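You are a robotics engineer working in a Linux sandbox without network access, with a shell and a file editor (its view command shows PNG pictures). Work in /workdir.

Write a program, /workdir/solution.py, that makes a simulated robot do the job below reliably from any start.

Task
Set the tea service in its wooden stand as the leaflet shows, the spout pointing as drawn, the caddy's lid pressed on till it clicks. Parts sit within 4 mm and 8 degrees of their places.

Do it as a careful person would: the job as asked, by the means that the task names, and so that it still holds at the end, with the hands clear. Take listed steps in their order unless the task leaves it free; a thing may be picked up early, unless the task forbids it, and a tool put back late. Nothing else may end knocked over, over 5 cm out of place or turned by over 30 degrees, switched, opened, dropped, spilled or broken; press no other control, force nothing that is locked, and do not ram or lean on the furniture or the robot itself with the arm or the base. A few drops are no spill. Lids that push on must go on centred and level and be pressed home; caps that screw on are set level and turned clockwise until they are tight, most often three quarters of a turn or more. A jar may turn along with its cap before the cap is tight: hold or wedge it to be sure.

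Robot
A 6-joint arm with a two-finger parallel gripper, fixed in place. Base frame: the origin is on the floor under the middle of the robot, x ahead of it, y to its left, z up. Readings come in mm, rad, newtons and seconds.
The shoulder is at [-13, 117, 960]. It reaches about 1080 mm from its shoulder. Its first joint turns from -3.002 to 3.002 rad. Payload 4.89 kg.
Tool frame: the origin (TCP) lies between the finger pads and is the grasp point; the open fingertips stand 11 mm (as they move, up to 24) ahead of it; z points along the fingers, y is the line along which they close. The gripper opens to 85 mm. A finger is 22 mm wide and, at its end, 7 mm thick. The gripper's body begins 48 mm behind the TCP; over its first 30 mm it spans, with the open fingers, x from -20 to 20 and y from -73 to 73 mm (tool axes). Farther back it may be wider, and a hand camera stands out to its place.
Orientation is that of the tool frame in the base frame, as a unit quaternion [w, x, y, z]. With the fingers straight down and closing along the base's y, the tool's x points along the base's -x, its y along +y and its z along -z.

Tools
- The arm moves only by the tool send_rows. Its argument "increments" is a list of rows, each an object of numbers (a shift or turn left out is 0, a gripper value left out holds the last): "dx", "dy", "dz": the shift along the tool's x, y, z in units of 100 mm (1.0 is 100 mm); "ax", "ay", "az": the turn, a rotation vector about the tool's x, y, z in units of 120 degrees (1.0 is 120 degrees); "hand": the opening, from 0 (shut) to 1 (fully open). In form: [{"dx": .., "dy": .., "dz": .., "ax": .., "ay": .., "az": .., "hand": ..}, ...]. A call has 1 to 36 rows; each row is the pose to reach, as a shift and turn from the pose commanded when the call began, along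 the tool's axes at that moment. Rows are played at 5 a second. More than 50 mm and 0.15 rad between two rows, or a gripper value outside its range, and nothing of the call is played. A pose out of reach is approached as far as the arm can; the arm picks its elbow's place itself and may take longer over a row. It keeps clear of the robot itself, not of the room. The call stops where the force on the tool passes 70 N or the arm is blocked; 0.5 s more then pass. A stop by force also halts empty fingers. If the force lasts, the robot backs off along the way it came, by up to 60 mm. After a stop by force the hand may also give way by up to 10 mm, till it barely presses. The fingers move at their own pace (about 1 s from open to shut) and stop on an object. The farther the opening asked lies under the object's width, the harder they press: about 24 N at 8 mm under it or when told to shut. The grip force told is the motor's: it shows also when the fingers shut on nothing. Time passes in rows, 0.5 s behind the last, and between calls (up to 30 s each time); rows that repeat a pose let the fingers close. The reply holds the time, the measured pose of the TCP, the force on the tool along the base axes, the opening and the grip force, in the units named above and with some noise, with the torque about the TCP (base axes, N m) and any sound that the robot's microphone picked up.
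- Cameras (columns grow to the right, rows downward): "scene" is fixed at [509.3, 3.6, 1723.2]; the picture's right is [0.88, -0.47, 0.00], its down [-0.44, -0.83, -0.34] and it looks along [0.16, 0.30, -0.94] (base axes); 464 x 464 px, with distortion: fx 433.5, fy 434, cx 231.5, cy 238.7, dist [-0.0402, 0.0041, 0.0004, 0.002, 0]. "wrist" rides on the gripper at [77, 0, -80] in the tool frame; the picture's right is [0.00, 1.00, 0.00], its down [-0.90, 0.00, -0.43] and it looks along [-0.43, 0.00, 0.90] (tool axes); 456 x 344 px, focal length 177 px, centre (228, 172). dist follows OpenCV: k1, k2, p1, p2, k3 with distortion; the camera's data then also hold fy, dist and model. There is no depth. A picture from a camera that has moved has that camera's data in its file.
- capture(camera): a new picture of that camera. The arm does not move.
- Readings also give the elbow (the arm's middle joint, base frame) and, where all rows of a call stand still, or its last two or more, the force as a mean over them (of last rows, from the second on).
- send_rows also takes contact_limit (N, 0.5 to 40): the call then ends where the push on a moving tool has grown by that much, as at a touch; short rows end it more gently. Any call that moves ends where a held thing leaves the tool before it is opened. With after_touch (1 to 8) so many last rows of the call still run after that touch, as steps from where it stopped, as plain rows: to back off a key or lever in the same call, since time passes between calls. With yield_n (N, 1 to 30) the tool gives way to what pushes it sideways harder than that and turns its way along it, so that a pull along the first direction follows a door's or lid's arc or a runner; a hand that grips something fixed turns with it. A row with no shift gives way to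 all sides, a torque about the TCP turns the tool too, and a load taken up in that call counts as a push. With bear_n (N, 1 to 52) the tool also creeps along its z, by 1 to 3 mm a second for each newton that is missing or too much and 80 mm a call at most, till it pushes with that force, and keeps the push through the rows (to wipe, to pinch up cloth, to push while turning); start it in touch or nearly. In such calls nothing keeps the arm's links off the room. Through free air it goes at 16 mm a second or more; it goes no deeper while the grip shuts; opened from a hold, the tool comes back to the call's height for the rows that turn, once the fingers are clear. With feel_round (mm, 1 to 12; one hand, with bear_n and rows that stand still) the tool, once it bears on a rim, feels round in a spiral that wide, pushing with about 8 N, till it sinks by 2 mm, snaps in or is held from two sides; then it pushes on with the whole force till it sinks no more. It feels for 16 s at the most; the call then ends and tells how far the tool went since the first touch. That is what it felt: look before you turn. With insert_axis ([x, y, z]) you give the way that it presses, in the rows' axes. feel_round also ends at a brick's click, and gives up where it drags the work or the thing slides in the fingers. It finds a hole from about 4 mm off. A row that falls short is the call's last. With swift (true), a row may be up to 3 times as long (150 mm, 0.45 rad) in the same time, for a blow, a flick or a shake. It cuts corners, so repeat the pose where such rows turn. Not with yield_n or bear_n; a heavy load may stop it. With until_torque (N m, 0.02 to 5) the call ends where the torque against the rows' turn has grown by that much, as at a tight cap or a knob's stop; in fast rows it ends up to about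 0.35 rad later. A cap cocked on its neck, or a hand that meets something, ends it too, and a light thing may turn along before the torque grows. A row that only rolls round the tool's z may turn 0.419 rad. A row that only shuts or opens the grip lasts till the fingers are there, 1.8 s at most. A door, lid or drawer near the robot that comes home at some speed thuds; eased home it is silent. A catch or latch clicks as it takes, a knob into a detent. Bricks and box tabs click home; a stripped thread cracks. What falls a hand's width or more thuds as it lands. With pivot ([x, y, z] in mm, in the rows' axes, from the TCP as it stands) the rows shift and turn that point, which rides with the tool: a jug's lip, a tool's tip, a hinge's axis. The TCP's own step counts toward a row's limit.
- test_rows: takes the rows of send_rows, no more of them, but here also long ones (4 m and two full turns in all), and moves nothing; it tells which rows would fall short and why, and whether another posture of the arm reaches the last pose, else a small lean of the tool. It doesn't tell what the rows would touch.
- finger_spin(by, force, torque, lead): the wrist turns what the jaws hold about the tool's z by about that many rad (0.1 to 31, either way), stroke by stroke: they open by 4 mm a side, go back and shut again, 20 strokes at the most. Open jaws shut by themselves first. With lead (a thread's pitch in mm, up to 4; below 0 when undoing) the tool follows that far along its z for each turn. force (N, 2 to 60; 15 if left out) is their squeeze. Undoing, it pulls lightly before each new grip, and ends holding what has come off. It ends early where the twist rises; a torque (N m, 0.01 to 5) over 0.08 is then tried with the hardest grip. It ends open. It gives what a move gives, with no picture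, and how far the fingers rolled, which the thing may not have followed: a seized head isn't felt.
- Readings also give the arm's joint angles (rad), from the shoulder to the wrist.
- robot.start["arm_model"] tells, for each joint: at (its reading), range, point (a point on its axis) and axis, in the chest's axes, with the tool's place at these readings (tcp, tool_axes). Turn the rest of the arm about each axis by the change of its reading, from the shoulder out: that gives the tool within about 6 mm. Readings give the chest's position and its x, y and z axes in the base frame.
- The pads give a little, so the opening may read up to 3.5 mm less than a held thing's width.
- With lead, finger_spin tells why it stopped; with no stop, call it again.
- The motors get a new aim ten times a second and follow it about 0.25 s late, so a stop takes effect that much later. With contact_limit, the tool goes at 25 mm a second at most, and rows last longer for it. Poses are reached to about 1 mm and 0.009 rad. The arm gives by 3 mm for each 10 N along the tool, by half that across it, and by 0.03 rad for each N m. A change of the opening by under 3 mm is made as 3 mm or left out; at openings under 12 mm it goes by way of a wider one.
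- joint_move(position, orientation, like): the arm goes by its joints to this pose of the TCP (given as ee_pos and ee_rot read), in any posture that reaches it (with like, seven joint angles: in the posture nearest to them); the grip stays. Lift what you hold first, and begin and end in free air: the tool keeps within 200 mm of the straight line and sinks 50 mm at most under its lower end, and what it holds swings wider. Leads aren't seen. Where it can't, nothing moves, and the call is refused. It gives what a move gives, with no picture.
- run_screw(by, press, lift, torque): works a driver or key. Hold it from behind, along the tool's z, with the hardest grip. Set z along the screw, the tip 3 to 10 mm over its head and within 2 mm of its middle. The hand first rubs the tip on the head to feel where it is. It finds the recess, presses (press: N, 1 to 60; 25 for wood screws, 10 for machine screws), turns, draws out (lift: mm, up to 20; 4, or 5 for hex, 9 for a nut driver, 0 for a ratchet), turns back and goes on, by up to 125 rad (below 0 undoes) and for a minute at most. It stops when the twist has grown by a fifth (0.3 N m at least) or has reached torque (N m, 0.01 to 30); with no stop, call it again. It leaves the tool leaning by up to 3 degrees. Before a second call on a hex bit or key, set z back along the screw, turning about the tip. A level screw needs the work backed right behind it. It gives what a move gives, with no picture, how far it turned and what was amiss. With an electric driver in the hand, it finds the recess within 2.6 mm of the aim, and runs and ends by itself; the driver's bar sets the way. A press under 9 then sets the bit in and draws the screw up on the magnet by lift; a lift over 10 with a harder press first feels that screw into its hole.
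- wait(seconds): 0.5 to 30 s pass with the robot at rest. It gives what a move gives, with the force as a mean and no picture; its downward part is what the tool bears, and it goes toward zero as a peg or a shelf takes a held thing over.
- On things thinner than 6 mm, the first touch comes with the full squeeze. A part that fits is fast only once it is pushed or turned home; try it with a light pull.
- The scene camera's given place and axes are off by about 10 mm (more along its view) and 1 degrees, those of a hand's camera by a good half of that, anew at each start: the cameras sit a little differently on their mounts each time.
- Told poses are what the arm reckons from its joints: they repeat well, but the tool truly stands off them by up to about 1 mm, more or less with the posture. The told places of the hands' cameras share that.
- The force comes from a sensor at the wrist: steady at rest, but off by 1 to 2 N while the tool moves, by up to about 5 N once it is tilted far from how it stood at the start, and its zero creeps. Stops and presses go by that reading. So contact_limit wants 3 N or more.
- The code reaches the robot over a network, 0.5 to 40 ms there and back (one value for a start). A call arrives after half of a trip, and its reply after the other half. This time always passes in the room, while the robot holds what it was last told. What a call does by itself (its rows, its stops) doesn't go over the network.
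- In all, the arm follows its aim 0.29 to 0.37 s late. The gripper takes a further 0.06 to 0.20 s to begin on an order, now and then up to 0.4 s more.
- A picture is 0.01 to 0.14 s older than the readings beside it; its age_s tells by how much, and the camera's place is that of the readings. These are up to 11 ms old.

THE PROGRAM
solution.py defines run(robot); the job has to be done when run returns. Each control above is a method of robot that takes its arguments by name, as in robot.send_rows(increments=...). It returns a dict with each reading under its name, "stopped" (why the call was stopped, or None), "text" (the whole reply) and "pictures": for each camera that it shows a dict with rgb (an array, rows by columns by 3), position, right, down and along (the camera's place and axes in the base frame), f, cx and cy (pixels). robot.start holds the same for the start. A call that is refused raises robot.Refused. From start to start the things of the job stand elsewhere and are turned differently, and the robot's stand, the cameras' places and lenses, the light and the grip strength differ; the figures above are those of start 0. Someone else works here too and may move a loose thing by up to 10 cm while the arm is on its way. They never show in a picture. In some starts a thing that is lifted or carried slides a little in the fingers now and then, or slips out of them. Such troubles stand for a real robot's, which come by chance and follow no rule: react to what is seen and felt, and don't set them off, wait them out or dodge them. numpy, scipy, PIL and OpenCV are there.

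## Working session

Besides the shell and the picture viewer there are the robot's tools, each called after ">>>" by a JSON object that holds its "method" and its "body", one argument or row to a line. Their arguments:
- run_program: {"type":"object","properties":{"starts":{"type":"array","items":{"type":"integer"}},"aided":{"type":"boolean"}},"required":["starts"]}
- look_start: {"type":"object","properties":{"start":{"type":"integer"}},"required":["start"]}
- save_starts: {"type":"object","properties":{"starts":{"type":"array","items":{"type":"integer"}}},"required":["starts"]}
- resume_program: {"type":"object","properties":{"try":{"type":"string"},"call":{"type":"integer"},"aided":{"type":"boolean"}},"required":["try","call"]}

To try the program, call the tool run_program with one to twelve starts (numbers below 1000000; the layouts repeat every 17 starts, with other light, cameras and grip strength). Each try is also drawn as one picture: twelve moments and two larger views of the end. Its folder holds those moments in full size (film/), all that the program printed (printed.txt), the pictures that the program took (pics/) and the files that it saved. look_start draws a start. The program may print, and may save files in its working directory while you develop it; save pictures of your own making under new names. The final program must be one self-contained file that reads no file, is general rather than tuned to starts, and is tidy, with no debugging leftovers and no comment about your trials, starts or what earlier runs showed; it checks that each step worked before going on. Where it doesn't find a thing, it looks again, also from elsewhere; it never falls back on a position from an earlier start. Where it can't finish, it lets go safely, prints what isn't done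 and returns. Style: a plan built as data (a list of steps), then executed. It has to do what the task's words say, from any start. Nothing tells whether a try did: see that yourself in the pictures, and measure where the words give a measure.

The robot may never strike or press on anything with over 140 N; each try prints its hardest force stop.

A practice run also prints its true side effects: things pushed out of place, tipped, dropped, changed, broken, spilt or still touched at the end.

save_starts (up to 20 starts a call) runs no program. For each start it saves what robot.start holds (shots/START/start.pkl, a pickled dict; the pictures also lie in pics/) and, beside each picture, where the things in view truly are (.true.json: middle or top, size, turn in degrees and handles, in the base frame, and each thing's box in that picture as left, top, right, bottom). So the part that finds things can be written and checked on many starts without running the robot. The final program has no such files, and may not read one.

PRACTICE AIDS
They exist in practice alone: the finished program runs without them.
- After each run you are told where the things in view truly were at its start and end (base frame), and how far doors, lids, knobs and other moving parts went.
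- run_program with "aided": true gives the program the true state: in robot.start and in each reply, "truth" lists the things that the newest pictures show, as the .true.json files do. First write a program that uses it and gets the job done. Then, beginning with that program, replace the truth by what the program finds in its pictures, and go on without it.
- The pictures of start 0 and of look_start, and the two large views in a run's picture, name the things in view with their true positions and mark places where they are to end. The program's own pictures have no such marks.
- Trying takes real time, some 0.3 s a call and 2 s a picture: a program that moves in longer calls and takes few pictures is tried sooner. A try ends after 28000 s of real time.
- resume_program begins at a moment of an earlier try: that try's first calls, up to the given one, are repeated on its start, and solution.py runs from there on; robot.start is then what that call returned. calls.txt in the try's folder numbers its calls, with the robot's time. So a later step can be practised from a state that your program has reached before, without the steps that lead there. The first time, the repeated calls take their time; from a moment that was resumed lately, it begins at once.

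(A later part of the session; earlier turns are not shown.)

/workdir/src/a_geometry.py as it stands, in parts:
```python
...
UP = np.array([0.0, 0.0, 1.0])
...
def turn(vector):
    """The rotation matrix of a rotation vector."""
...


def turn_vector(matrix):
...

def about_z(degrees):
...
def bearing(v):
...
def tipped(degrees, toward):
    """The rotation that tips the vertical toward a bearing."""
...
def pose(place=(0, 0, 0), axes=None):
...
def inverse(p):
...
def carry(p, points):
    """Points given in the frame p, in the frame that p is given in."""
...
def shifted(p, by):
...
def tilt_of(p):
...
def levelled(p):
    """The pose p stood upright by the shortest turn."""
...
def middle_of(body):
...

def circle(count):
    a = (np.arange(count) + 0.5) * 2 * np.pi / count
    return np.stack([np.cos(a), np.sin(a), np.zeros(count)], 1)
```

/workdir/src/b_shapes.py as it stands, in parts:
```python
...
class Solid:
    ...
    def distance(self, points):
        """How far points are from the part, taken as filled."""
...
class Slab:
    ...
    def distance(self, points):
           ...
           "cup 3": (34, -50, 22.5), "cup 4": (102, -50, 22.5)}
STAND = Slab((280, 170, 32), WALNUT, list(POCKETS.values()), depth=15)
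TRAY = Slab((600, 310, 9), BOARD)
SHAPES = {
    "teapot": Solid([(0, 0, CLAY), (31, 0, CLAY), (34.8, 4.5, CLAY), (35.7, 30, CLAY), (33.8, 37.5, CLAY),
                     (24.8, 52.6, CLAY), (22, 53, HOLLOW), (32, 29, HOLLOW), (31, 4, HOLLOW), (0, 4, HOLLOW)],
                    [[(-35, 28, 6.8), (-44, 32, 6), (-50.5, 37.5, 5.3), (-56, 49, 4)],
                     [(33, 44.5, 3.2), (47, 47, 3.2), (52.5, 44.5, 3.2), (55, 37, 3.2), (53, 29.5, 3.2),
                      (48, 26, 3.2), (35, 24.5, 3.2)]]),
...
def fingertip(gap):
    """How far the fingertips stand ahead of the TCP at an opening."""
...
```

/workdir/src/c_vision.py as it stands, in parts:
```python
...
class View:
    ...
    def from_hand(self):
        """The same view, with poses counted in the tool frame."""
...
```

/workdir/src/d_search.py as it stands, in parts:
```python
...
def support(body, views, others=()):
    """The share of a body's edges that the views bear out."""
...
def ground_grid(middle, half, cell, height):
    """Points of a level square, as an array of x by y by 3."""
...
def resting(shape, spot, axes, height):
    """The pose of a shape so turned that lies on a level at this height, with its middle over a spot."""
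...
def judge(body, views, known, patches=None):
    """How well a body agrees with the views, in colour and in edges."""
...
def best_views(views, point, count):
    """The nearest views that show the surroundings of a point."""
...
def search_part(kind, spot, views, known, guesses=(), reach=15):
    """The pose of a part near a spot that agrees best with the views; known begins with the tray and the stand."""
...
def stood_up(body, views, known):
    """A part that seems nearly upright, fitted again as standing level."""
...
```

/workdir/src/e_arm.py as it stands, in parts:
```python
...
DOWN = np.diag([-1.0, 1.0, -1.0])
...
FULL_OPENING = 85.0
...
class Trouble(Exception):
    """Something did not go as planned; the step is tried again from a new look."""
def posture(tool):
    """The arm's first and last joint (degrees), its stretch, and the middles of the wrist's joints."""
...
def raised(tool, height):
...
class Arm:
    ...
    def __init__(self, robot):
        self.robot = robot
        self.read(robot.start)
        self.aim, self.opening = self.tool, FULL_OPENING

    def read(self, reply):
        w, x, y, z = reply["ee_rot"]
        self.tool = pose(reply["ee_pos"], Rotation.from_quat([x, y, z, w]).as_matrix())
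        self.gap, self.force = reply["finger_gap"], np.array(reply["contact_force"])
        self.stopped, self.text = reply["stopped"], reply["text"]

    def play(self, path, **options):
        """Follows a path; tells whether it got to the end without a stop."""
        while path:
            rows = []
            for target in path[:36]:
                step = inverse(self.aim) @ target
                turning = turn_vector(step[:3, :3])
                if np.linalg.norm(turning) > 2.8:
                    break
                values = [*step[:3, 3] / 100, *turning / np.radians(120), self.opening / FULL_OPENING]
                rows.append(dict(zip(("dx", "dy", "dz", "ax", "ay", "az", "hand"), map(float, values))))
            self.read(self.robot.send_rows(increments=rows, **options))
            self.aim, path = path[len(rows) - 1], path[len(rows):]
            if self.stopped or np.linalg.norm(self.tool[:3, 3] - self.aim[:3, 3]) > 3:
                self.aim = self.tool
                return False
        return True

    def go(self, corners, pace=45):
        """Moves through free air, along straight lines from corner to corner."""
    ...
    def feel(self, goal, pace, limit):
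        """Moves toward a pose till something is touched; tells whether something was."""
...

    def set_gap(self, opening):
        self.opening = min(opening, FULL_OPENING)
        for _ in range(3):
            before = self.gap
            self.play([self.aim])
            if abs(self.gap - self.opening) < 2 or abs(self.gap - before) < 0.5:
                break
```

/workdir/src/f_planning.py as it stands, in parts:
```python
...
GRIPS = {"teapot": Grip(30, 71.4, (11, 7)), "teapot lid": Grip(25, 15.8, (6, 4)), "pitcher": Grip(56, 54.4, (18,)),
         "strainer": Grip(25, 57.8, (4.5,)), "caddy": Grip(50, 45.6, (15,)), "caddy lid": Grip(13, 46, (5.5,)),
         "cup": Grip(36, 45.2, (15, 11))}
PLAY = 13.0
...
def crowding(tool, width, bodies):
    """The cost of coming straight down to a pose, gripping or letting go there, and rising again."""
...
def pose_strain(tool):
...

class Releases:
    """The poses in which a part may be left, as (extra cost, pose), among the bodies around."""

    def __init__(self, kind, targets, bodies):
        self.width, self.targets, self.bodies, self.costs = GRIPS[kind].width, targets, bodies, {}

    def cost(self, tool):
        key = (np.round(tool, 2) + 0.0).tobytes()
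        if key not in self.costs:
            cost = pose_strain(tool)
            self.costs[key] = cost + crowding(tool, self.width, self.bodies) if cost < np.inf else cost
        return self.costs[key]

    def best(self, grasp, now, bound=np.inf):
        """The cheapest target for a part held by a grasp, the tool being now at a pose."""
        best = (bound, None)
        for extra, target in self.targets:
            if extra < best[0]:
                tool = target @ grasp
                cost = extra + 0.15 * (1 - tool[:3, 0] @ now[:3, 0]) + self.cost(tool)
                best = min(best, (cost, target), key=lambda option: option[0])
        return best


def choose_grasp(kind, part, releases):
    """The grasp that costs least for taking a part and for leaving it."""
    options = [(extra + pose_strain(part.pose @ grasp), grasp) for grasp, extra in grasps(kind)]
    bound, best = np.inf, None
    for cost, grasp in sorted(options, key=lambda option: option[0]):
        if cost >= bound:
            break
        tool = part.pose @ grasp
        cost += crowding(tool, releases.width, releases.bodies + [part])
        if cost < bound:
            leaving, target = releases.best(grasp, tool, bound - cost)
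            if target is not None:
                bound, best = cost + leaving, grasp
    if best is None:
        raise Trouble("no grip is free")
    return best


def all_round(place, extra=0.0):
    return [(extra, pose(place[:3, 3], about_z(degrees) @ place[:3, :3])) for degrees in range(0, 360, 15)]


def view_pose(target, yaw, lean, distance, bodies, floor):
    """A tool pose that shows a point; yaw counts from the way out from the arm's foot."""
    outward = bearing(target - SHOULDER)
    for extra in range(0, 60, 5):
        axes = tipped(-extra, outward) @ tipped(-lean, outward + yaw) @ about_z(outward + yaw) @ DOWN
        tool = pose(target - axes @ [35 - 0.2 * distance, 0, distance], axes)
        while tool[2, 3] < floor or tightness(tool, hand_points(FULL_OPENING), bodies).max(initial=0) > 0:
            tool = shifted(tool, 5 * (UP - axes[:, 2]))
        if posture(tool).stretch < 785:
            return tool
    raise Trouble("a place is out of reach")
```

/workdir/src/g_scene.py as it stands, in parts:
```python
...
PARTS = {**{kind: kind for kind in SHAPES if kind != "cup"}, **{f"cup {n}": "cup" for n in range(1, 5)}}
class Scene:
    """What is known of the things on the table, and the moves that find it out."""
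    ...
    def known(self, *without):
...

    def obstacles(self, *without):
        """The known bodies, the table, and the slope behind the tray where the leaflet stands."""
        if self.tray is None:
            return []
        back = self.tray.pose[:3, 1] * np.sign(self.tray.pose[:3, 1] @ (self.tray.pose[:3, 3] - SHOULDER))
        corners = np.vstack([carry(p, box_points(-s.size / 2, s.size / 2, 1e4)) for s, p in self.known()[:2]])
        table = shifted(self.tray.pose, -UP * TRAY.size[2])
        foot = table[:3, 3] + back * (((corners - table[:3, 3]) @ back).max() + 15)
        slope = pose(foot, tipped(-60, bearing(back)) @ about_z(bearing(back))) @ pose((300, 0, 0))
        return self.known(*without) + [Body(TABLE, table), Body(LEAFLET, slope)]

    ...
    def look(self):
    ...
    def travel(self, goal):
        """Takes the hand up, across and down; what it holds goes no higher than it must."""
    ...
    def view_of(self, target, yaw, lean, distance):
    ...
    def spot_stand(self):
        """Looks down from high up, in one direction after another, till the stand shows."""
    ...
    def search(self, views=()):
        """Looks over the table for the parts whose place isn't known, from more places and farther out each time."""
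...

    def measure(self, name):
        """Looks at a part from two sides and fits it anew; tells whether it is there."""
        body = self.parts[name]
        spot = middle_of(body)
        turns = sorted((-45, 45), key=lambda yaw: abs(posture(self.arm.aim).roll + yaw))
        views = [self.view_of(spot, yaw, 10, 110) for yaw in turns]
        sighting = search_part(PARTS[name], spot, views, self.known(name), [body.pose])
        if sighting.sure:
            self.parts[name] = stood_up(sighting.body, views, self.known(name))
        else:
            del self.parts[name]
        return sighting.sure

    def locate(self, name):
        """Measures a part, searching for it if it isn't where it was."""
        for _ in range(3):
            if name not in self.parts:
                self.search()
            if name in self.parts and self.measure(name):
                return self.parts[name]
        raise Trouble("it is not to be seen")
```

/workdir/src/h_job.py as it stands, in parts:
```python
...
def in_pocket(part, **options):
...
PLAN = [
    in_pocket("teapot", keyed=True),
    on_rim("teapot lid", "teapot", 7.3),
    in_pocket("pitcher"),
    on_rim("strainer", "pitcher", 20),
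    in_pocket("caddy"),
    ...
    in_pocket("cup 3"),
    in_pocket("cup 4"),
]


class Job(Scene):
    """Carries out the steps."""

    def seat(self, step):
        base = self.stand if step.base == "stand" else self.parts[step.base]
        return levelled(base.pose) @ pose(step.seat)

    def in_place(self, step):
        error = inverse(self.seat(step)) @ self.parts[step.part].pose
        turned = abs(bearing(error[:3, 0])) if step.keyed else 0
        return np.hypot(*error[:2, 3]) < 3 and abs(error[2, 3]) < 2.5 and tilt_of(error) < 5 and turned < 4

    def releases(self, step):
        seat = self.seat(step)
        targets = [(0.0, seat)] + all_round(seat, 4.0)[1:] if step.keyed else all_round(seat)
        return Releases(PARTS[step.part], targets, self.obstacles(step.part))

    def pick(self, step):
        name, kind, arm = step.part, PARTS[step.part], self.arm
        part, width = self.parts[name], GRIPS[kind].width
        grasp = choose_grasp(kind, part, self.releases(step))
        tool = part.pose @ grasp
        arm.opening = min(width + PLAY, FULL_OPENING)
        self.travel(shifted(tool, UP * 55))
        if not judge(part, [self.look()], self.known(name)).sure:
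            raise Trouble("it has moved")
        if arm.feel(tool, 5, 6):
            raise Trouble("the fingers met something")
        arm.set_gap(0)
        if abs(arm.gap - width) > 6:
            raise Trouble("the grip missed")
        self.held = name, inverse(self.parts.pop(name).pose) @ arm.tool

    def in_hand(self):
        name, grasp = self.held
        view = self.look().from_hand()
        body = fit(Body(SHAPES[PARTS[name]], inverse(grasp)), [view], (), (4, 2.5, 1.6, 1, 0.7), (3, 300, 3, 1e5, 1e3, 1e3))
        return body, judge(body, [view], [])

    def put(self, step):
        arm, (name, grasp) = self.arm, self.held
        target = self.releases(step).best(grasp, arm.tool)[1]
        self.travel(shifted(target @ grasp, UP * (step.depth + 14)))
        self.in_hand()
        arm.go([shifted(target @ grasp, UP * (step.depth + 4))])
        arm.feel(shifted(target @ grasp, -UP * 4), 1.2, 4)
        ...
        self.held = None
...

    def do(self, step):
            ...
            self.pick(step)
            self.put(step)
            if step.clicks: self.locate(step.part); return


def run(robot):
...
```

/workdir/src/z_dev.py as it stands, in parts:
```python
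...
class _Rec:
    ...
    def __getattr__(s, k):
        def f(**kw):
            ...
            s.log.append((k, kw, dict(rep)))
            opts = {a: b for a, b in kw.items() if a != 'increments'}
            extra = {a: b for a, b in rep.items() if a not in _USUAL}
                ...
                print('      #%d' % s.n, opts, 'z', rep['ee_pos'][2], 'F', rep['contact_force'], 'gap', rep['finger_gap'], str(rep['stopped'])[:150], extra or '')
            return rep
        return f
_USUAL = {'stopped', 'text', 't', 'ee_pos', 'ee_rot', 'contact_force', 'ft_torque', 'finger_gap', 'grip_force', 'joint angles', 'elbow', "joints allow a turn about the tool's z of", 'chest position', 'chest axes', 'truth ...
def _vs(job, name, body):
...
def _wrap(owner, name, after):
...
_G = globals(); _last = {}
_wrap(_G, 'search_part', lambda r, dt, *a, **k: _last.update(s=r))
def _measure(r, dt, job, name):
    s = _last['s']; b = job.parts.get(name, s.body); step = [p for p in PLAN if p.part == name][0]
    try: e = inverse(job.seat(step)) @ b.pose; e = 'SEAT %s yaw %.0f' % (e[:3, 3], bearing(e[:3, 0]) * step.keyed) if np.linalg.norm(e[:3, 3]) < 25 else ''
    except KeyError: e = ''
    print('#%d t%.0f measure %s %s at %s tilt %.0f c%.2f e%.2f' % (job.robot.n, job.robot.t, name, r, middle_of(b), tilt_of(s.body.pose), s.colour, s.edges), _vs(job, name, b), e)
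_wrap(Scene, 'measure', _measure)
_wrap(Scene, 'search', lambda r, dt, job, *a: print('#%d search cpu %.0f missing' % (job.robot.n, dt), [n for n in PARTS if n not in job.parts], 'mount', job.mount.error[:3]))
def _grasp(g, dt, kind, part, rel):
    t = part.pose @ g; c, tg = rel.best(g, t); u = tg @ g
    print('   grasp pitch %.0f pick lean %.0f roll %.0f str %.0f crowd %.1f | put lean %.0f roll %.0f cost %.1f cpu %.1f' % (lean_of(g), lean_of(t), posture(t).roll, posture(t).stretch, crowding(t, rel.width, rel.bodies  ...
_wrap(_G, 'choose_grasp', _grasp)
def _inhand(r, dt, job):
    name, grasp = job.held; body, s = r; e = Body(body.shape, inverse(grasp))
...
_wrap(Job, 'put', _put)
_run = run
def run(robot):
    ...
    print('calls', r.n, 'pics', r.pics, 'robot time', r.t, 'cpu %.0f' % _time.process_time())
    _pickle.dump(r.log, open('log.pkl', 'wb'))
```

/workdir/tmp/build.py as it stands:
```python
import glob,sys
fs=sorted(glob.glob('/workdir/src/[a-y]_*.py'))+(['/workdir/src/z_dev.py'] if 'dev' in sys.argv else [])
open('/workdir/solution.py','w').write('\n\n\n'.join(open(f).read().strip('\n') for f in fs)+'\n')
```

>>> {"method": "resume_program", "body": {
  "try": "007_start0",
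  "call": 130,
  "aided": true
}}

```text
start 0: the program ran to its end; ended at 293 s after 15 calls; force stops 0; side effects: none; picture: runs/008_start0/film.png
truly, at the start (base frame, mm): wooden tea stand middle [805.0, 280.0, 760.0], turned -90.0 degrees; clay teapot middle [886.0, 541.0, 771.0], turned -166.0 degrees; tea pitcher middle [788.0, 21.0, 775.0], turned 151.0 degrees; tea caddy middle [897.0, 80.0, 775.0], turned -53.0 degrees; small tea cup middle [735.0, 500.0, 763.0], turned -90.0 degrees; small tea cup middle [626.0, 533.0, 763.0], turned -4.0 degrees; small tea cup middle [626.0, 431.0, 763.0], turned -60.0 degrees; small tea cup middle [608.0, 9.0, 763.0], turned -170.0 degrees; teapot lid middle [602.0, 227.0, 758.0], turned 21.0 degrees; tea strainer middle [668.0, 344.0, 758.0], turned 14.0 degrees; caddy lid middle [627.0, 113.0, 753.0], turned -172.0 degrees
truly, at the end (base frame, mm): wooden tea stand middle [806.0, 280.0, 760.0], turned -90.0 degrees; clay teapot middle [839.0, 347.0, 787.0], turned -90.0 degrees; tea pitcher middle [842.0, 245.0, 791.0], turned 168.0 degrees; tea caddy middle [842.0, 177.0, 791.0], turned -18.0 degrees; small tea cup middle [735.0, 500.0, 763.0], turned -90.0 degrees; small tea cup middle [626.0, 533.0, 763.0], turned -4.0 degrees; small tea cup middle [626.0, 431.0, 763.0], turned -60.0 degrees; small tea cup middle [608.0, 9.0, 763.0], turned -170.0 degrees; teapot lid middle [839.0, 348.0, 820.0], turned 23.0 degrees; tea strainer middle [842.0, 244.0, 817.0], turned 7.0 degrees; caddy lid middle [842.0, 177.0, 824.0], turned 171.0 degrees; tea things board middle [750.0, 280.0, 739.0], turned -90.0 degrees; tea service leaflet middle [1085.0, 228.0, 868.0], turned -103.0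 degrees
[840.4 177.2 887.1] 58.9
0.0
t: 266.6
ee_pos: [840.6, 177.2, 858.6]
ee_rot: [-0.001, 0.371, 0.929, 0.002]
contact_force: [0.1, -0.5, 0.3]
ft_torque: [0.06, 0.0, -0.01]
finger_gap: 0.0
grip_force: 18.6
joint angles: [0.054, 0.859, 0.0, 1.07, 1.929, 1.567, 0.812]
elbow: [381.2, 23.9, 1237.9]
joints allow a turn about the tool's z of: [2.094, -3.84]
chest position: [0.0, -0.1, 960.0]
chest axes: [[1.0, 0.0, 0.0], [0.0, 1.0, 0.0], [0.0, 0.0, 1.0]]
stopped in row 23: the force on the tool changed by as much as was asked; the commanded pose now lies on the row's line, as far along as the tool got [840.6 177.2 858.6]
5 [840.5, 177.2, 858.5] [0.7, -1.2, 4.0] {}
t: 268.9
ee_pos: [840.5, 177.2, 858.5]
ee_rot: [0.001, 0.371, 0.929, 0.002]
contact_force: [0.7, -1.2, 4.0]
mean force: [-0.77, -0.75, 4.68]
ft_torque: [0.06, -0.02, 0.0]
finger_gap: 0.0
grip_force: 14.2
joint angles: [0.054, 0.859, 0.0, 1.072, 1.934, 1.567, 0.813]
elbow: [381.2, 23.9, 1237.9]
joints allow a turn about the tool's z of: [2.094, -3.84]
chest position: [-0.1, -0.1, 960.0]
chest axes: [[1.0, 0.0, 0.0001], [0.0, 1.0, 0.0], [-0.0001, 0.0, 1.0]]
10 [840.7, 177.2, 858.4] [-0.1, -1.8, 9.1] {}
15 [840.8, 177.3, 858.3] [-1.8, -1.4, 14.7] {}
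20 [840.9, 176.8, 857.2] [-4.4, -1.0, 20.0] {'heard': 'snap'}
25 [841.0, 176.8, 857.2] [-6.1, -1.1, 25.6] {}
30 [841.1, 176.9, 857.2] [-4.0, -1.9, 28.9] {}
35 [841.3, 176.9, 857.1] [-5.2, -1.9, 34.1] {}
40 [841.2, 177.0, 857.0] [-6.0, -2.4, 39.9] {}
45 [841.4, 177.1, 857.0] [-7.9, -2.0, 45.7] {}
52 [841.7, 177.1, 856.9] [-9.6, -2.1, 52.7] {}
[840.3, 177.1, 888.4]
[840.3, 177.0, 888.5]
[{'name': 'tea caddy', 'centre': [842.0, 177.0, 791.0], 'size': [46.0, 46.0, 62.0], 'yaw': -18.0, 'tilt': 0, 'foot_top_z': [760.0, 822.0]}, {'name': 'caddy lid', 'centre': [842.0, 177.0, 824.0], 'size': [47.0, 47.0, 18.0], 'yaw': 171.0, 'tilt': 0, 'foot_top_z': [815.0, 833.0]}]
```

```bash
cd /workdir
python - <<'E'
p='src/b_shapes.py'; s=open(p).read()
s=s.replace("depth=15)","depth=16)")
open(p,'w').write(s)

p='src/e_arm.py'; s=open(p).read()
s=s.replace('''        self.robot = robot
        self.read(robot.start)''','''        self.robot, self.heard = robot, ""
        self.read(robot.start)''')
s=s.replace('''        self.gap, self.force = reply["finger_gap"], np.array(reply["contact_force"])
        self.stopped, self.text = reply["stopped"], reply["text"]
''','''        self.gap, self.stopped = reply["finger_gap"], reply["stopped"]
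        self.heard += str(reply.get("heard", ""))
''')
s=s.replace('''            self.read(self.robot.send_rows(increments=rows, **options))
''','''            try:
                self.read(self.robot.send_rows(increments=rows, **options))
            except self.robot.Refused as refusal:
                raise Trouble(f"a move was refused ({refusal})") from refusal
''')
s=s.replace('''    def set_gap(self''','''    def bear_down(self, force, **options):
        """Pushes straight down with a force for a moment."""
        self.play([self.aim] * 7, bear_n=force, insert_axis=(-self.aim[2, :3]).tolist(), **options)
        self.aim = self.tool

    def set_gap(self''')
open(p,'w').write(s)

p='src/f_planning.py'; s=open(p).read()
old=s[s.index("class Releases:"):s.index("def choose_grasp")]
s=s.replace(old,'''class Releases:
    """The poses in which a part may be left, as (extra cost, pose), among the bodies around."""

    def __init__(self, kind, targets, bodies):
        self.width, self.round = GRIPS[kind].width, not len(SHAPES[kind].beads)
        self.targets, self.bodies, self.costs = targets, bodies, {}

    def cost(self, tool):
        key = (np.round(tool, 2) + 0.0).tobytes()
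        if key not in self.costs:
            cost = pose_strain(tool)
            self.costs[key] = cost + crowding(tool, self.width, self.bodies) if cost < np.inf else cost
        return self.costs[key]

    def best(self, grasp, now, bound=np.inf):
        """The cost and the tool pose for leaving a part that is held by a grasp, the tool being now at a pose."""
        if self.round:
            grasp = pose(axes=about_z(90 - bearing(grasp[:3, 1]))) @ grasp
        best = (bound, None)
        for extra, target in self.targets:
            if extra < best[0]:
                tool = target @ grasp
                cost = extra + 0.15 * (1 - tool[:3, 0] @ now[:3, 0]) + self.cost(tool)
                best = min(best, (cost, tool), key=lambda option: option[0])
        return best


''')
s=s.replace('''            leaving, target = releases.best(grasp, tool, bound - cost)
            if target is not None:''','''            leaving, release = releases.best(grasp, tool, bound - cost)
            if release is not None:''')
s=s.replace('''def all_round(place, extra=0.0):
    return [(extra, pose(place[:3, 3], about_z(degrees) @ place[:3, :3])) for degrees in range(0, 360, 15)]
''','''def all_round(place, extra=0.0):
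    return [(extra, pose(place[:3, 3], about_z(degrees) @ place[:3, :3])) for degrees in range(0, 360, 15)]


def free_spots(tray, bodies, count):
    """The roomiest spots on the tray, apart from each other."""
    local = ground_grid((0, 0), TRAY.size[0] / 2, 15, 15).reshape(-1, 3)
    spots = carry(tray.pose, local[(np.abs(local[:, :2]) < TRAY.size[:2] / 2 - 45).all(1)])
    room = np.min([shape.distance(carry(inverse(place), spots)) for shape, place in bodies], 0)
    for _ in range(count):
        spot = spots[room.argmax()]
        if room.max() > 40:
            yield spot - 15 * UP
        room = np.minimum(room, np.linalg.norm(spots - spot, axis=1) / 3)
''')
open(p,'w').write(s)

p='src/g_scene.py'; s=open(p).read()
s=s[:s.index("    def measure(self")]+'''    def measure(self, name):
        """Looks at a part from two sides and fits it anew; forgets it, and its neighbours, if they aren't there."""
        body = self.parts[name]
        spot = middle_of(body)
        turns = sorted((-45, 45), key=lambda yaw: abs(posture(self.arm.aim).roll + yaw))
        views = [self.view_of(spot, yaw, 10, 110) for yaw in turns]
        sighting = search_part(PARTS[name], spot, views, self.known(name), [body.pose])
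        if sighting.sure:
            self.parts[name] = stood_up(sighting.body, views, self.known(name))
        else:
            del self.parts[name]
        for other, body in list(self.parts.items()):
            if other != name and np.linalg.norm(middle_of(body) - spot) < 130 and not self.on_stand(body):
                sighting = search_part(PARTS[other], middle_of(body), views, self.known(other), [body.pose], reach=6)
                if sighting.area > 2 * body.shape.radius * body.shape.height and not sighting.sure:
                    del self.parts[other]

    def on_stand(self, body):
        return (np.abs(carry(inverse(self.stand.pose), middle_of(body))[:2]) < STAND.size[:2] / 2).all()

    def locate(self, name):
        """Measures a part, after a search for all parts whose place isn't known."""
        for _ in range(3):
            self.search()
            if name in self.parts:
                count = len(self.parts)
                self.measure(name)
                if len(self.parts) == count:
                    break
        if name not in self.parts:
            raise Trouble("it is not to be seen")

    def refit_stand(self, views):
        """Follows a small shift of the stand; tells whether it is borne out."""
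        others = self.known()[2:] + self.carried()
        stand = fit(self.stand, views, others, (4, 3, 2, 1.4, 1, 0.7), (0, 0, 1e6, 1e9, 1e9, 0))
        if support(stand, views, others) < 0.6:
            return False
        if moved(stand, self.stand) > 1.5:
            self.stand = stand
        return True

    def review(self):
        """Looks over everything, and looks closer at what isn't as it was."""
        views = [self.view_of(carry(self.tray.pose, (x, 0, 0)), 0, 10, 190) for x in (-170, 0, 170)]
        if not self.refit_stand(views):
            self.spot_stand()
            views = [self.view_of(self.stand.pose[:3, 3], yaw, 10, 170) for yaw in (-50, 0, 50)]
            if not self.refit_stand(views):
                raise Trouble("the stand is not to be seen")
        for name, body in list(self.parts.items()):
            sighting = judge(body, best_views(views, middle_of(body), 2), self.known(name))
            if not sighting.sure and not self.held and name in self.parts:
                self.measure(name)
'''
s=s.replace('''    def obstacles(self''','''    def carried(self):
        return [Body(SHAPES[PARTS[name]], self.arm.tool @ inverse(grasp)) for name, grasp in filter(None, [self.held])]

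    def obstacles(self''')
open(p,'w').write(s)

p='src/a_geometry.py'; s=open(p).read()
s=s.replace("def circle(count):",'''def moved(body, before):
    """About how far a body's rim has gone from an earlier pose."""
    turning = np.linalg.norm(turn_vector(body.pose[:3, :3] @ before.pose[:3, :3].T))
    return np.linalg.norm(middle_of(body) - middle_of(before)) + 0.6 * turning * body.shape.span


def circle(count):''')
open(p,'w').write(s)

p='src/h_job.py'; s=open(p).read()
s=s[:s.index("class Job(Scene)")]+'''class Job(Scene):
    """Carries out the steps and checks them."""

    def __init__(self, robot):
        super().__init__(robot)
        self.clicked = False

    def seat(self, step):
        base = self.stand if step.base == "stand" else self.parts.get(step.base)
        if base is None or (step.base != "stand" and not self.in_place(STEPS[step.base])):
            raise Trouble(f"the {step.base} is not in its place")
        return base.pose @ pose(step.seat)

    def in_place(self, step):
        if step.part not in self.parts or (step.base != "stand" and not self.in_place(STEPS[step.base])):
            return False
        error = inverse(self.seat(step)) @ self.parts[step.part].pose
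        turned = abs(bearing(error[:3, 0])) if step.keyed else 0
        return np.hypot(*error[:2, 3]) < 3 and abs(error[2, 3]) < 3 and tilt_of(error) < 5.5 and turned < 4

    def done(self, step):
        return self.in_place(step) and (self.clicked or not step.clicks)

    def set_downs(self, name, extra, lying=False):
        """Poses on free spots of the tray, where a part can wait for another grip."""
        shape = SHAPES[PARTS[name]]
        attitudes = [(0, np.eye(3))] + [(extra, tipped(tilt, 0)) for tilt in (87, -87) if lying]
        return [target for spot in free_spots(self.tray, self.known(name)[1:], 3) for more, axes in attitudes
                for target in all_round(resting(shape, spot, axes, spot[2]), extra + more)]

    def releases(self, step, overturned=False):
        """The part's seat, or else places on the way there."""
        seat = levelled(self.seat(step))
        targets = [(0.0, seat)] + all_round(seat, 4.0)[1:] if step.keyed else all_round(seat)
        return Releases(PARTS[step.part], targets + self.set_downs(step.part, 6.0, overturned), self.obstacles(step.part))

    def pick(self, step):
        """Grips a part; gives the places where it may be left."""
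        name, kind, arm = step.part, PARTS[step.part], self.arm
        part, grip = self.parts[name], GRIPS[kind]
        tool = part.pose @ choose_grasp(kind, part, self.releases(step, tilt_of(part.pose) > 110))
        arm.opening = min(grip.width + PLAY, FULL_OPENING)
        self.travel(shifted(tool, UP * 55))
        if not judge(part, [self.look()], self.known(name)).sure:
            raise Trouble("it has moved")
        if arm.feel(tool, 5, 6):
            raise Trouble("the fingers met something")
        arm.set_gap(0)
        if abs(arm.gap - grip.width) > 6:
            raise Trouble("the grip missed")
        place = inverse(arm.tool) @ self.parts.pop(name).pose
        self.held = name, inverse(shifted(place, (0, -carry(place, UP * grip.level)[1], 0)))

    def check_hold(self, view):
        """Measures the held part in the hand; tells whether it has slid."""
        (name, grasp), view = self.held, view.from_hand()
        shape, grip = SHAPES[PARTS[name]], GRIPS[PARTS[name]]
        before = Body(shape, inverse(grasp))
        pads, sag = carry(before.pose, UP * grip.level), self.arm.tool[2, :3] * [-1, 0, -1]
        guesses = [pose(pads + slide * sag, turn([0, swing, 0])) @ shifted(before.pose, -pads)
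                   for slide in (0, 5, 10) for swing in (0, -0.25, 0.25)]
        sightings = [judge(fit(Body(shape, guess), [view], (), (3, 2, 1.4, 1, 0.7), IN_PADS), [view], [])
                     for guess in guesses]
        best = max(sightings, key=lambda s: s.colour + 2 * s.edges - 0.01 * moved(s.body, before))
        slid = best.sure and moved(best.body, before) > 2.5
        if slid:
            self.held = name, inverse(best.body.pose)
        return slid

    def hover(self, step):
        """Brings the held part over its target, with the hold and the stand checked; gives the tool's goal."""
        for _ in range(4):
            name, grasp = self.held
            tool = self.releases(step).best(grasp, self.arm.tool)[1]
            if tool is None:
                tool = self.releases(step, overturned=True).best(grasp, self.arm.tool)[1]
            if tool is None:
                raise Trouble("there is no room to leave it")
            self.travel(shifted(tool, UP * (step.depth + 14)))
            view, stand = self.look(), self.stand
            slid = self.check_hold(view)
            if self.on_stand(self.carried()[0]) and not self.refit_stand([view]):
                raise Trouble("the stand has moved")
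            if not slid and self.stand is stand:
                break
        return tool

    def put(self, step):
        """Lowers the held part till it rests, feeling for the opening if it meets the rim."""
        arm = self.arm
        for attempt in range(3):
            tool = self.hover(step)
            arm.go([shifted(tool, UP * (step.depth + 5))])
            arm.feel(shifted(tool, -UP * 6), 1.2, 4)
            if attempt and self.holding() and arm.tool[2, 3] - tool[2, 3] > 3:
                arm.bear_down(10, feel_round=5)
            if not self.holding() or arm.tool[2, 3] - tool[2, 3] < 3:
                break
        self.let_go()

    def holding(self):
        return self.held is not None and self.arm.gap > GRIPS[PARTS[self.held[0]]].width - 7

    def let_go(self):
        """Opens the hand where it is and draws it clear."""
        arm, name = self.arm, self.held[0]
        if self.holding():
            self.parts[name] = self.carried()[0]
            arm.set_gap(arm.gap + PLAY)
        self.held = None
        arm.go([shifted(arm.aim, UP * 45)], pace=15)
        arm.opening = FULL_OPENING

    def press(self, step):
        """Presses on the middle of a lid with the shut fingers, harder and harder till it clicks."""
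        arm, lid = self.arm, self.parts[step.part]
        top = levelled(lid.pose) @ pose(UP * lid.shape.height)
        touch = pose(axes=DOWN) @ pose(-UP * fingertip(0))
        tools = [place @ pose(axes=tipped(lean, 0)) @ touch for lean in (0, -12, -24) for _, place in all_round(top)]
        tool = min(tools, key=lambda t: pose_strain(t) + crowding(t, 0, self.obstacles(step.part, step.base)))
        self.travel(shifted(tool, UP * 25))
        arm.set_gap(0)
        arm.go([shifted(tool, UP * 6)])
        if arm.feel(shifted(tool, -UP * 6), 1.2, 4):
            for force in (10, 16, 22, 28, 34, 40, 46, 52, 52):
                if not self.hear_click():
                    arm.bear_down(force)
        self.hear_click()
        arm.go([shifted(arm.aim, UP * 35)], pace=10)
        arm.set_gap(FULL_OPENING)

    def hear_click(self):
        self.clicked = any(sound in self.arm.heard for sound in ("snap", "click"))
        return self.clicked

    def advance(self, step):
        """Takes a step one move further."""
        if not self.held:
            self.locate(step.part)
            if step.clicks and self.in_place(step) and not self.hear_click():
                self.press(step)
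                self.locate(step.part)
            if self.done(step):
                return
            self.pick(step)
            if step.clicks:
                self.arm.heard = ""
        self.put(step)

    def recover(self):
        """Draws the hand clear after a trouble and takes stock."""
        arm = self.arm
        if self.held and not self.holding():
            self.let_go()
        elif not self.held and arm.opening == 0:
            arm.set_gap(arm.gap + PLAY)
        arm.go([raised(arm.aim, self.floor)], pace=15)
        if not self.held:
            arm.opening = FULL_OPENING
        self.review()

    def put_aside(self):
        """Leaves what is still held on a free spot."""
        name, grasp = self.held
        spots = Releases(PARTS[name], self.set_downs(name, 1.0, lying=True), self.obstacles())
        tool = spots.best(grasp, self.arm.tool)[1]
        if tool is not None:
            self.travel(shifted(tool, UP * 20))
        self.arm.feel(shifted(self.arm.aim, -UP * 200), 2, 4)
        self.let_go()

    def carry_out(self, step):
        for _ in range(7):
            if not attempt(step.part, self.advance, step):
                attempt(step.part, self.recover)
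            elif not self.held and self.checked(step):
                return
        if self.held:
            attempt(step.part, self.put_aside)


def attempt(subject, action, *arguments):
    """Runs an action; reports a trouble and tells whether there was none."""
    try:
        action(*arguments)
    except Trouble as trouble:
        print(f"{subject}: {trouble}")
        return False
    return True


def run(robot):
    job = Job(robot)
    if not any(attempt("survey", job.calibrate) for _ in range(4)):
        print("Not done: the stand was not found, so nothing was set in it.")
        return
    for _ in range(3):
        for step in PLAN:
            if not job.done(step):
                job.carry_out(step)
        attempt("last look", job.review)
        if all(map(job.done, PLAN)):
            print("The tea service is set.")
            return
    print("Not done:", ", ".join(step.part for step in PLAN if not job.done(step)))
'''
s=s.replace('''    in_pocket("cup 4"),
]
''','''    in_pocket("cup 4"),
]
STEPS = {step.part: step for step in PLAN}
IN_PADS = (3, 300, 3, 1e5, 2e3, 2e3)
''')
# advance tells whether the step is done
s=s.replace('''        """Takes a step one move further."""''','''        """Takes a step one move further; tells whether a fresh look shows it done."""''')
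s=s.replace('''            if self.done(step):
                return
            self.pick(step)''','''            if self.done(step):
                return True
            self.pick(step)''')
s=s.replace('''        self.put(step)

    def recover''','''        self.put(step)
        return False

    def recover''')
s=s.replace('''            if not attempt(step.part, self.advance, step):
                attempt(step.part, self.recover)
            elif not self.held and self.checked(step):
                return
''','''            try:
                if self.advance(step):
                    return
            except Trouble as trouble:
                print(f"{step.part}: {trouble}")
                attempt(step.part, self.recover)
''')
s=s.replace("for attempt in range(3):\n            tool = self.hover","for again in (False, True, True):\n            tool = self.hover").replace("if attempt and self.holding()","if again and self.holding()")
s=s.replace('''        """Grips a part; gives the places where it may be left."""''','''        """Grips a part so that it can be left at its seat, or on the way there."""''')
open(p,'w').write(s)

p='src/z_dev.py'; s=open(p).read()
old=s[s.index("            opts = {a: b"):s.index("            return rep")]
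s=s.replace(old,'''            opts = {a: b for a, b in kw.items() if a not in ('increments', 'insert_axis')}
            extra = {a: b for a, b in rep.items() if a not in _USUAL and not a.startswith('stopped')}
            usual = 'changed by as much' in str(rep['stopped']) and kw.get('contact_limit') == 4
            if k != 'capture' and (rep['stopped'] and not usual or extra):
                print('!     #%d' % s.n, opts, 'at', rep['ee_pos'], 'F', rep['contact_force'], 'gap', rep['finger_gap'], str(rep['stopped'])[:110], extra or '')
''')
s=s.replace("'truth', 'pictures'}","'truth', 'pictures', 'mean force'}")
old=s[s.index("_wrap(_G, 'search_part'"):s.index("def _measure")]
s=s.replace(old,"_wrap(_G, 'search_part', lambda r, dt, *a, **k: k or _last.update(s=r))\n")
s=s.replace("except KeyError: e = ''","except Trouble: e = ''").replace("name, r, middle_of(b)","name, name in job.parts, middle_of(b)")
s=s.replace("_wrap(Scene, 'search', lambda r, dt, job, *a: print(","_wrap(Scene, 'search', lambda r, dt, job, *a: dt > .1 and print(").replace("'#%d search cpu","'! #%d search cpu")
s=s.replace("c, tg = rel.best(g, t); u = tg @ g","c, u = rel.best(g, t)")
old=s[s.index("def _inhand"):s.index("_run = run")]
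s=s.replace(old,'''_ch = Job.check_hold
def _check(job, view):
    name, grasp = job.held; e = Body(SHAPES[PARTS[name]], inverse(grasp)); S = []
    j = _G['judge']; _G['judge'] = lambda *a, **k: S.append(j(*a, **k)) or S[-1]
    r = _ch(job, view); _G['judge'] = j
    s = max(S, key=lambda s: s.colour + 2 * s.edges - 0.01 * moved(s.body, e)); body = s.body
    print('%s#%d   in hand gap %.1f moved %s turn %s c%.2f e%.2f' % ('! SLID ' * bool(r) + '! UNSURE ' * (not s.sure), job.robot.n, job.arm.gap, middle_of(body) - middle_of(e), np.degrees(turn_vector(body.pose[:3, :3] @ e.pose[:3, :3].T)), s.colour, s.edges), _vs(job, name, job.carried()[0]))
    return r
Job.check_hold = _check
_rs = Scene.refit_stand
def _refit(job, views):
    old = job.stand; S = []
    f = _G['support']; _G['support'] = lambda b, *a: S.append((b, f(b, *a))) or S[-1][1]
    r = _rs(job, views); _G['support'] = f
    print('%s   stand moved %.1f %s e%.2f' % ('! ' * (job.stand is not old or not r), moved(S[0][0], old), S[0][0].pose[:3, 3] - old.pose[:3, 3], S[0][1]))
    return r
Scene.refit_stand = _refit
_lg = Job.let_go
def _letgo(job):
    name = job.held[0]
    try: print('#%d   let go off seat' % job.robot.n, (inverse(job.seat(STEPS[name])) @ job.carried()[0].pose)[:3, 3], 'gap', job.arm.gap)
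    except Trouble: pass
    _lg(job)
Job.let_go = _letgo
_wrap(Scene, 'review', lambda r, dt, job: print('#%d reviewed' % job.robot.n))
''')
s=s.replace("    _pickle.dump(r.log, open('log.pkl', 'wb'))","    _pickle.dump(r.log, open('log.pkl', 'wb'))\n    print(' ' * 2500)")
open(p,'w').write(s)
E
python tmp/build.py dev && python -c "import solution"
```

```text
(no output)
```

>>> {"method": "run_program", "body": {
  "starts": [1,2,3,4],
  "aided": true
}}

```text
start 1: the program ran to its end; ended at 454 s after 236 calls; force stops 0; side effects: none; picture: runs/009_start1/film.png
truly, at the start (base frame, mm): wooden tea stand middle [800.0, 248.0, 760.0], turned -90.0 degrees; clay teapot middle [864.0, 542.0, 771.0], turned -90.0 degrees; tea pitcher middle [783.0, 48.0, 775.0], turned -6.0 degrees; tea caddy middle [850.0, 65.0, 775.0], turned -90.0 degrees; small tea cup middle [729.0, 514.0, 763.0], turned -135.0 degrees; small tea cup middle [602.0, 500.0, 763.0], turned -74.0 degrees; small tea cup middle [655.0, 425.0, 763.0], turned -90.0 degrees; small tea cup middle [678.0, 54.0, 763.0], turned -147.0 degrees; teapot lid middle [635.0, 232.0, 758.0], turned 101.0 degrees; tea strainer middle [651.0, 338.0, 758.0], turned 149.0 degrees; caddy lid middle [668.0, 153.0, 753.0], turned -84.0 degrees; tea things board middle [750.0, 280.0, 739.0], turned -90.0 degrees
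truly, at the end (base frame, mm): wooden tea stand middle [800.0, 248.0, 760.0], turned -90.0 degrees; clay teapot middle [833.0, 314.0, 787.0], turned -90.0 degrees; tea pitcher middle [837.0, 212.0, 791.0], turned 5.0 degrees; tea caddy middle [836.0, 145.0, 791.0], turned -118.0 degrees; small tea cup middle [751.0, 350.0, 779.0], turned -142.0 degrees; small tea cup middle [750.0, 281.0, 779.0], turned -89.0 degrees; small tea cup middle [750.0, 214.0, 779.0], turned -89.0 degrees; small tea cup middle [750.0, 146.0, 779.0], turned -134.0 degrees; teapot lid middle [833.0, 314.0, 820.0], turned 98.0 degrees; tea strainer middle [836.0, 212.0, 817.0], turned 151.0 degrees; caddy lid middle [836.0, 145.0, 824.0], turned -67.0 degrees; tea things board middle [750.0, 280.0, 739.0], turned -90.0 degrees; tea service leaflet middle [1063.0, 336.0, 868.0], turned -88.0 degrees

start 2: the program ran to its end; ended at 460 s after 237 calls; force stops 0; side effects: none; picture: runs/009_start2/film.png
truly, at the start (base frame, mm): wooden tea stand middle [777.0, 255.0, 760.0], turned -99.0 degrees; clay teapot middle [778.0, 505.0, 771.0], turned -90.0 degrees; tea pitcher middle [717.0, 55.0, 775.0], turned -100.0 degrees; tea caddy middle [809.0, 36.0, 775.0], turned 155.0 degrees; small tea cup middle [676.0, 478.0, 763.0], turned -69.0 degrees; small tea cup middle [508.0, 501.0, 756.0], turned -79.0 degrees; small tea cup middle [558.0, 424.0, 763.0], turned 93.0 degrees; small tea cup middle [636.0, 16.0, 763.0], turned 101.0 degrees; teapot lid middle [600.0, 230.0, 758.0], turned -90.0 degrees; tea strainer middle [570.0, 320.0, 758.0], turned 165.0 degrees; caddy lid middle [553.0, 145.0, 753.0], turned -120.0 degrees; tea things board middle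 [699.0, 275.0, 739.0], turned -90.0 degrees
truly, at the end (base frame, mm): wooden tea stand middle [778.0, 255.0, 760.0], turned -99.0 degrees; clay teapot middle [821.0, 314.0, 787.0], turned -99.0 degrees; tea pitcher middle [808.0, 213.0, 791.0], turned -91.0 degrees; tea caddy middle [798.0, 147.0, 791.0], turned -173.0 degrees; small tea cup middle [744.0, 364.0, 779.0], turned -77.0 degrees; small tea cup middle [733.0, 296.0, 779.0], turned 169.0 degrees; small tea cup middle [724.0, 228.0, 779.0], turned 85.0 degrees; small tea cup middle [712.0, 162.0, 779.0], turned 123.0 degrees; teapot lid middle [820.0, 314.0, 820.0], turned -86.0 degrees; tea strainer middle [808.0, 213.0, 817.0], turned 168.0 degrees; caddy lid middle [798.0, 147.0, 824.0], turned -108.0 degrees; tea things board middle [699.0, 275.0, 739.0], turned -90.0 degrees; tea service leaflet middle [1027.0, 287.0, 868.0], turned -83.0 degrees

start 3: the program ran to its end; ended at 456 s after 237 calls; force stops 0; side effects: none; picture: runs/009_start3/film.png
truly, at the start (base frame, mm): wooden tea stand middle [755.0, 280.0, 760.0], turned -90.0 degrees; clay teapot middle [840.0, 588.0, 769.0], turned -122.0 degrees; tea pitcher middle [714.0, 92.0, 775.0], turned -90.0 degrees; tea caddy middle [795.0, 28.0, 775.0], turned 120.0 degrees; small tea cup middle [685.0, 500.0, 763.0], turned -90.0 degrees; small tea cup middle [561.0, 577.0, 763.0], turned -69.0 degrees; small tea cup middle [565.0, 434.0, 763.0], turned 151.0 degrees; small tea cup middle [564.0, 25.0, 763.0], turned 78.0 degrees; teapot lid middle [620.0, 201.0, 758.0], turned -29.0 degrees; tea strainer middle [600.0, 295.0, 758.0], turned 177.0 degrees; caddy lid middle [538.0, 107.0, 751.0],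 turned -83.0 degrees
truly, at the end (base frame, mm): wooden tea stand middle [755.0, 280.0, 760.0], turned -90.0 degrees; clay teapot middle [789.0, 346.0, 787.0], turned -90.0 degrees; tea pitcher middle [791.0, 244.0, 791.0], turned -80.0 degrees; tea caddy middle [791.0, 177.0, 791.0], turned 92.0 degrees; small tea cup middle [705.0, 314.0, 779.0], turned -159.0 degrees; small tea cup middle [706.0, 382.0, 779.0], turned -83.0 degrees; small tea cup middle [706.0, 245.0, 779.0], turned 153.0 degrees; small tea cup middle [705.0, 177.0, 779.0], turned 93.0 degrees; teapot lid middle [789.0, 346.0, 820.0], turned -32.0 degrees; tea strainer middle [791.0, 243.0, 817.0], turned 174.0 degrees; caddy lid middle [791.0, 177.0, 824.0], turned -43.0 degrees; tea things board middle [700.0, 280.0, 739.0], turned -90.0 degrees; tea service leaflet middle [1062.0, 227.0, 868.0], turned -105.0 degrees

start 4: the program ran to its end; ended at 442 s after 234 calls; force stops 0; side effects: none; picture: runs/009_start4/film.png
truly, at the start (base frame, mm): wooden tea stand middle [662.0, 338.0, 760.0], turned -92.0 degrees; clay teapot middle [753.0, 643.0, 769.0], turned -33.0 degrees; tea pitcher middle [571.0, 88.0, 775.0], turned -51.0 degrees; tea caddy middle [688.0, 89.0, 775.0], turned 149.0 degrees; small tea cup middle [566.0, 546.0, 763.0], turned -97.0 degrees; small tea cup middle [494.0, 566.0, 763.0], turned 177.0 degrees; small tea cup middle [487.0, 498.0, 763.0], turned -5.0 degrees; small tea cup middle [479.0, 134.0, 763.0], turned -124.0 degrees; teapot lid middle [492.0, 303.0, 758.0], turned 27.0 degrees; tea strainer middle [509.0, 392.0, 758.0], turned -92.0 degrees; caddy lid middle [496.0, 211.0, 753.0], turned -125.0 degrees
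truly, at the end (base frame, mm): wooden tea stand middle [662.0, 338.0, 760.0], turned -92.0 degrees; clay teapot middle [698.0, 402.0, 787.0], turned -91.0 degrees; tea pitcher middle [697.0, 301.0, 791.0], turned -31.0 degrees; tea caddy middle [695.0, 234.0, 791.0], turned -164.0 degrees; small tea cup middle [613.0, 374.0, 779.0], turned -94.0 degrees; small tea cup middle [615.0, 442.0, 779.0], turned 159.0 degrees; small tea cup middle [612.0, 306.0, 779.0], turned -9.0 degrees; small tea cup middle [609.0, 237.0, 779.0], turned -112.0 degrees; teapot lid middle [697.0, 403.0, 820.0], turned 32.0 degrees; tea strainer middle [697.0, 302.0, 817.0], turned -92.0 degrees; caddy lid middle [695.0, 234.0, 824.0], turned -117.0 degrees; tea things board middle [607.0, 340.0, 739.0], turned -92.0 degrees; tea service leaflet middle [928.0, 254.0, 868.0], turned -80.0 degrees
```

```bash
cd /workdir; ls runs/009_start1 | head; for s in 1 2 3 4; do echo "== $s"; grep -E "^!|: |calls|Trace" runs/009_start$s/printed.txt | cut -c1-200; done; grep -E "grasp|in hand|stand moved" runs/009_start2/printed.txt | cut -c1-150 | tail -32
```

```text
calls.txt
film
film.png
log.pkl
pics
printed.txt
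solution.py
== 1
! #20 search cpu 64 missing [] mount [ 3.7 -1.  -2.9]
!     #142 {'bear_n': 28} at [835.6, 144.1, 856.4] F [-6.1, 0.3, 27.0] gap 0.0 None {'heard': 'snap'}
caddy lid: the arm was stopped on its way (out of reach)
calls 236 pics 78 robot time 454.2 cpu 99
== 2
! #20 search cpu 62 missing [] mount [-10.6  -0.5  -8.6]
!     #141 {'bear_n': 22} at [797.7, 146.9, 856.9] F [-5.7, 0.1, 22.5] gap 0.0 None {'heard': 'snap'}
caddy lid: the arm was stopped on its way (out of reach)
calls 237 pics 78 robot time 460.2 cpu 98
== 3
! #20 search cpu 62 missing [] mount [-3.5  1.8  1.1]
!     #141 {'bear_n': 22} at [790.1, 176.3, 856.9] F [-6.6, -0.1, 21.0] gap 0.0 None {'heard': 'snap'}
caddy lid: the arm was stopped on its way (out of reach)
! SLID #183   in hand gap 44.4 moved [-0.1 -0.  -2.5] turn [-0.1  0.1  0. ] c0.66 e0.78 err [ 0.1  0.6 -0.8] truetilt 1
calls 237 pics 79 robot time 455.6 cpu 96
== 4
! #20 search cpu 60 missing [] mount [-0.8  3.6 -0.6]
!     #140 {'bear_n': 16} at [694.3, 233.8, 856.8] F [-3.7, -1.1, 16.0] gap 0.0 None {'heard': 'snap'}
caddy lid: the arm was stopped on its way (out of reach)
calls 234 pics 78 robot time 441.6 cpu 95
   grasp pitch 0 pick lean 0 roll -4 str 770 crowd 1.4 | put lean 0 roll -8 cost 0.2 cpu 1.3
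#31   in hand gap 71.8 moved [ 1.3 -0.1 -1.1] turn [-0.2 -0.9  0.2] c0.83 e0.76 err [0.6 0.7 0.5] truetilt 0
   stand moved 0.2 [0.1 0.1 0. ] e0.81
   grasp pitch 0 pick lean 0 roll 7 str 476 crowd 1.3 | put lean 0 roll 7 cost 0.0 cpu 1.3
#50   in hand gap 15.6 moved [ 0.  -0.   0.1] turn [ 0.  -0.4  0. ] c0.97 e0.81 err [ 0.1  0.5 -0.3] truetilt 0
   stand moved 0.1 [-0.1  0.1  0. ] e0.81
   grasp pitch 0 pick lean 0 roll -20 str 552 crowd 1.6 | put lean 0 roll -15 cost 0.0 cpu 0.9
#69   in hand gap 54.2 moved [ 0.2 -0.   0.5] turn [-0.   0.4  0. ] c0.60 e0.77 err [-0.3  0.8  0.7] truetilt 0
   stand moved 0.2 [-0.1  0.   0. ] e0.83
   grasp pitch 0 pick lean 0 roll 7 str 491 crowd 1.6 | put lean 0 roll 4 cost 0.3 cpu 1.2
#88   in hand gap 57.7 moved [-0.1 -0.  -0. ] turn [-0.   0.1  0. ] c0.20 e0.74 err [-0.1  0.8  0.9] truetilt 0
   stand moved 0.2 [-0.1  0.2  0. ] e0.83
   grasp pitch 0 pick lean 0 roll -42 str 644 crowd 1.5 | put lean 0 roll -65 cost 0.1 cpu 0.8
#107   in hand gap 45.6 moved [ 0.3 -0.  -0.3] turn [-0.1 -0.2 -0. ] c0.26 e0.80 err [0.4 0.5 0.5] truetilt 0
   stand moved 0.3 [0.2 0.2 0. ] e0.82
   grasp pitch 0 pick lean 0 roll -18 str 400 crowd 1.5 | put lean 0 roll -29 cost 0.7 cpu 1.0
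#126   in hand gap 46.0 moved [-0.5 -0.  -0.1] turn [-0.   1.1  0. ] c0.90 e0.84 err [-1.   0.   0.1] truetilt 0
   stand moved 0.4 [0.2 0.1 0. ] e0.82
   stand moved 0.4 [ 0.3 -0.  -0. ] e0.84
   grasp pitch 0 pick lean 0 roll 13 str 672 crowd 1.6 | put lean 0 roll 12 cost 0.0 cpu 1.3
#164   in hand gap 45.2 moved [-0.1 -0.  -0.2] turn [-0.  -0.4  0. ] c0.54 e0.80 err [-0.1  0.8  0.9] truetilt 0
   stand moved 0.8 [ 0.6 -0.2  0. ] e0.80
   grasp pitch 36 pick lean 50 roll -149 str 448 crowd 1.6 | put lean 36 roll -8 cost 1.8 cpu 1.3
#185   in hand gap 45.6 moved [-1.1  0.  -0.1] turn [-0.  -0.3  1.2] c0.88 e0.81 err [-1.3 -0.1  0.2] truetilt 1
   stand moved 0.9 [ 0.8 -0.1  0. ] e0.82
   grasp pitch 0 pick lean 0 roll -0 str 546 crowd 1.6 | put lean 0 roll -13 cost 0.0 cpu 1.4
#204   in hand gap 45.6 moved [ 0.2 -0.  -0.8] turn [-0.  -0.6 -0. ] c0.55 e0.79 err [0.5 0.8 0. ] truetilt 0
   stand moved 0.5 [ 0.4  0.  -0. ] e0.81
   grasp pitch 0 pick lean 0 roll -12 str 466 crowd 1.6 | put lean 0 roll -19 cost 0.0 cpu 1.5
#223   in hand gap 44.9 moved [ 0.1 -0.  -0.4] turn [-0.  -0.2 -0. ] c0.57 e0.80 err [0.5 0.7 0.7] truetilt 0
   stand moved 0.7 [0.6 0.2 0. ] e0.78
   stand moved 0.7 [ 0.4 -0.3  0. ] e0.82
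```

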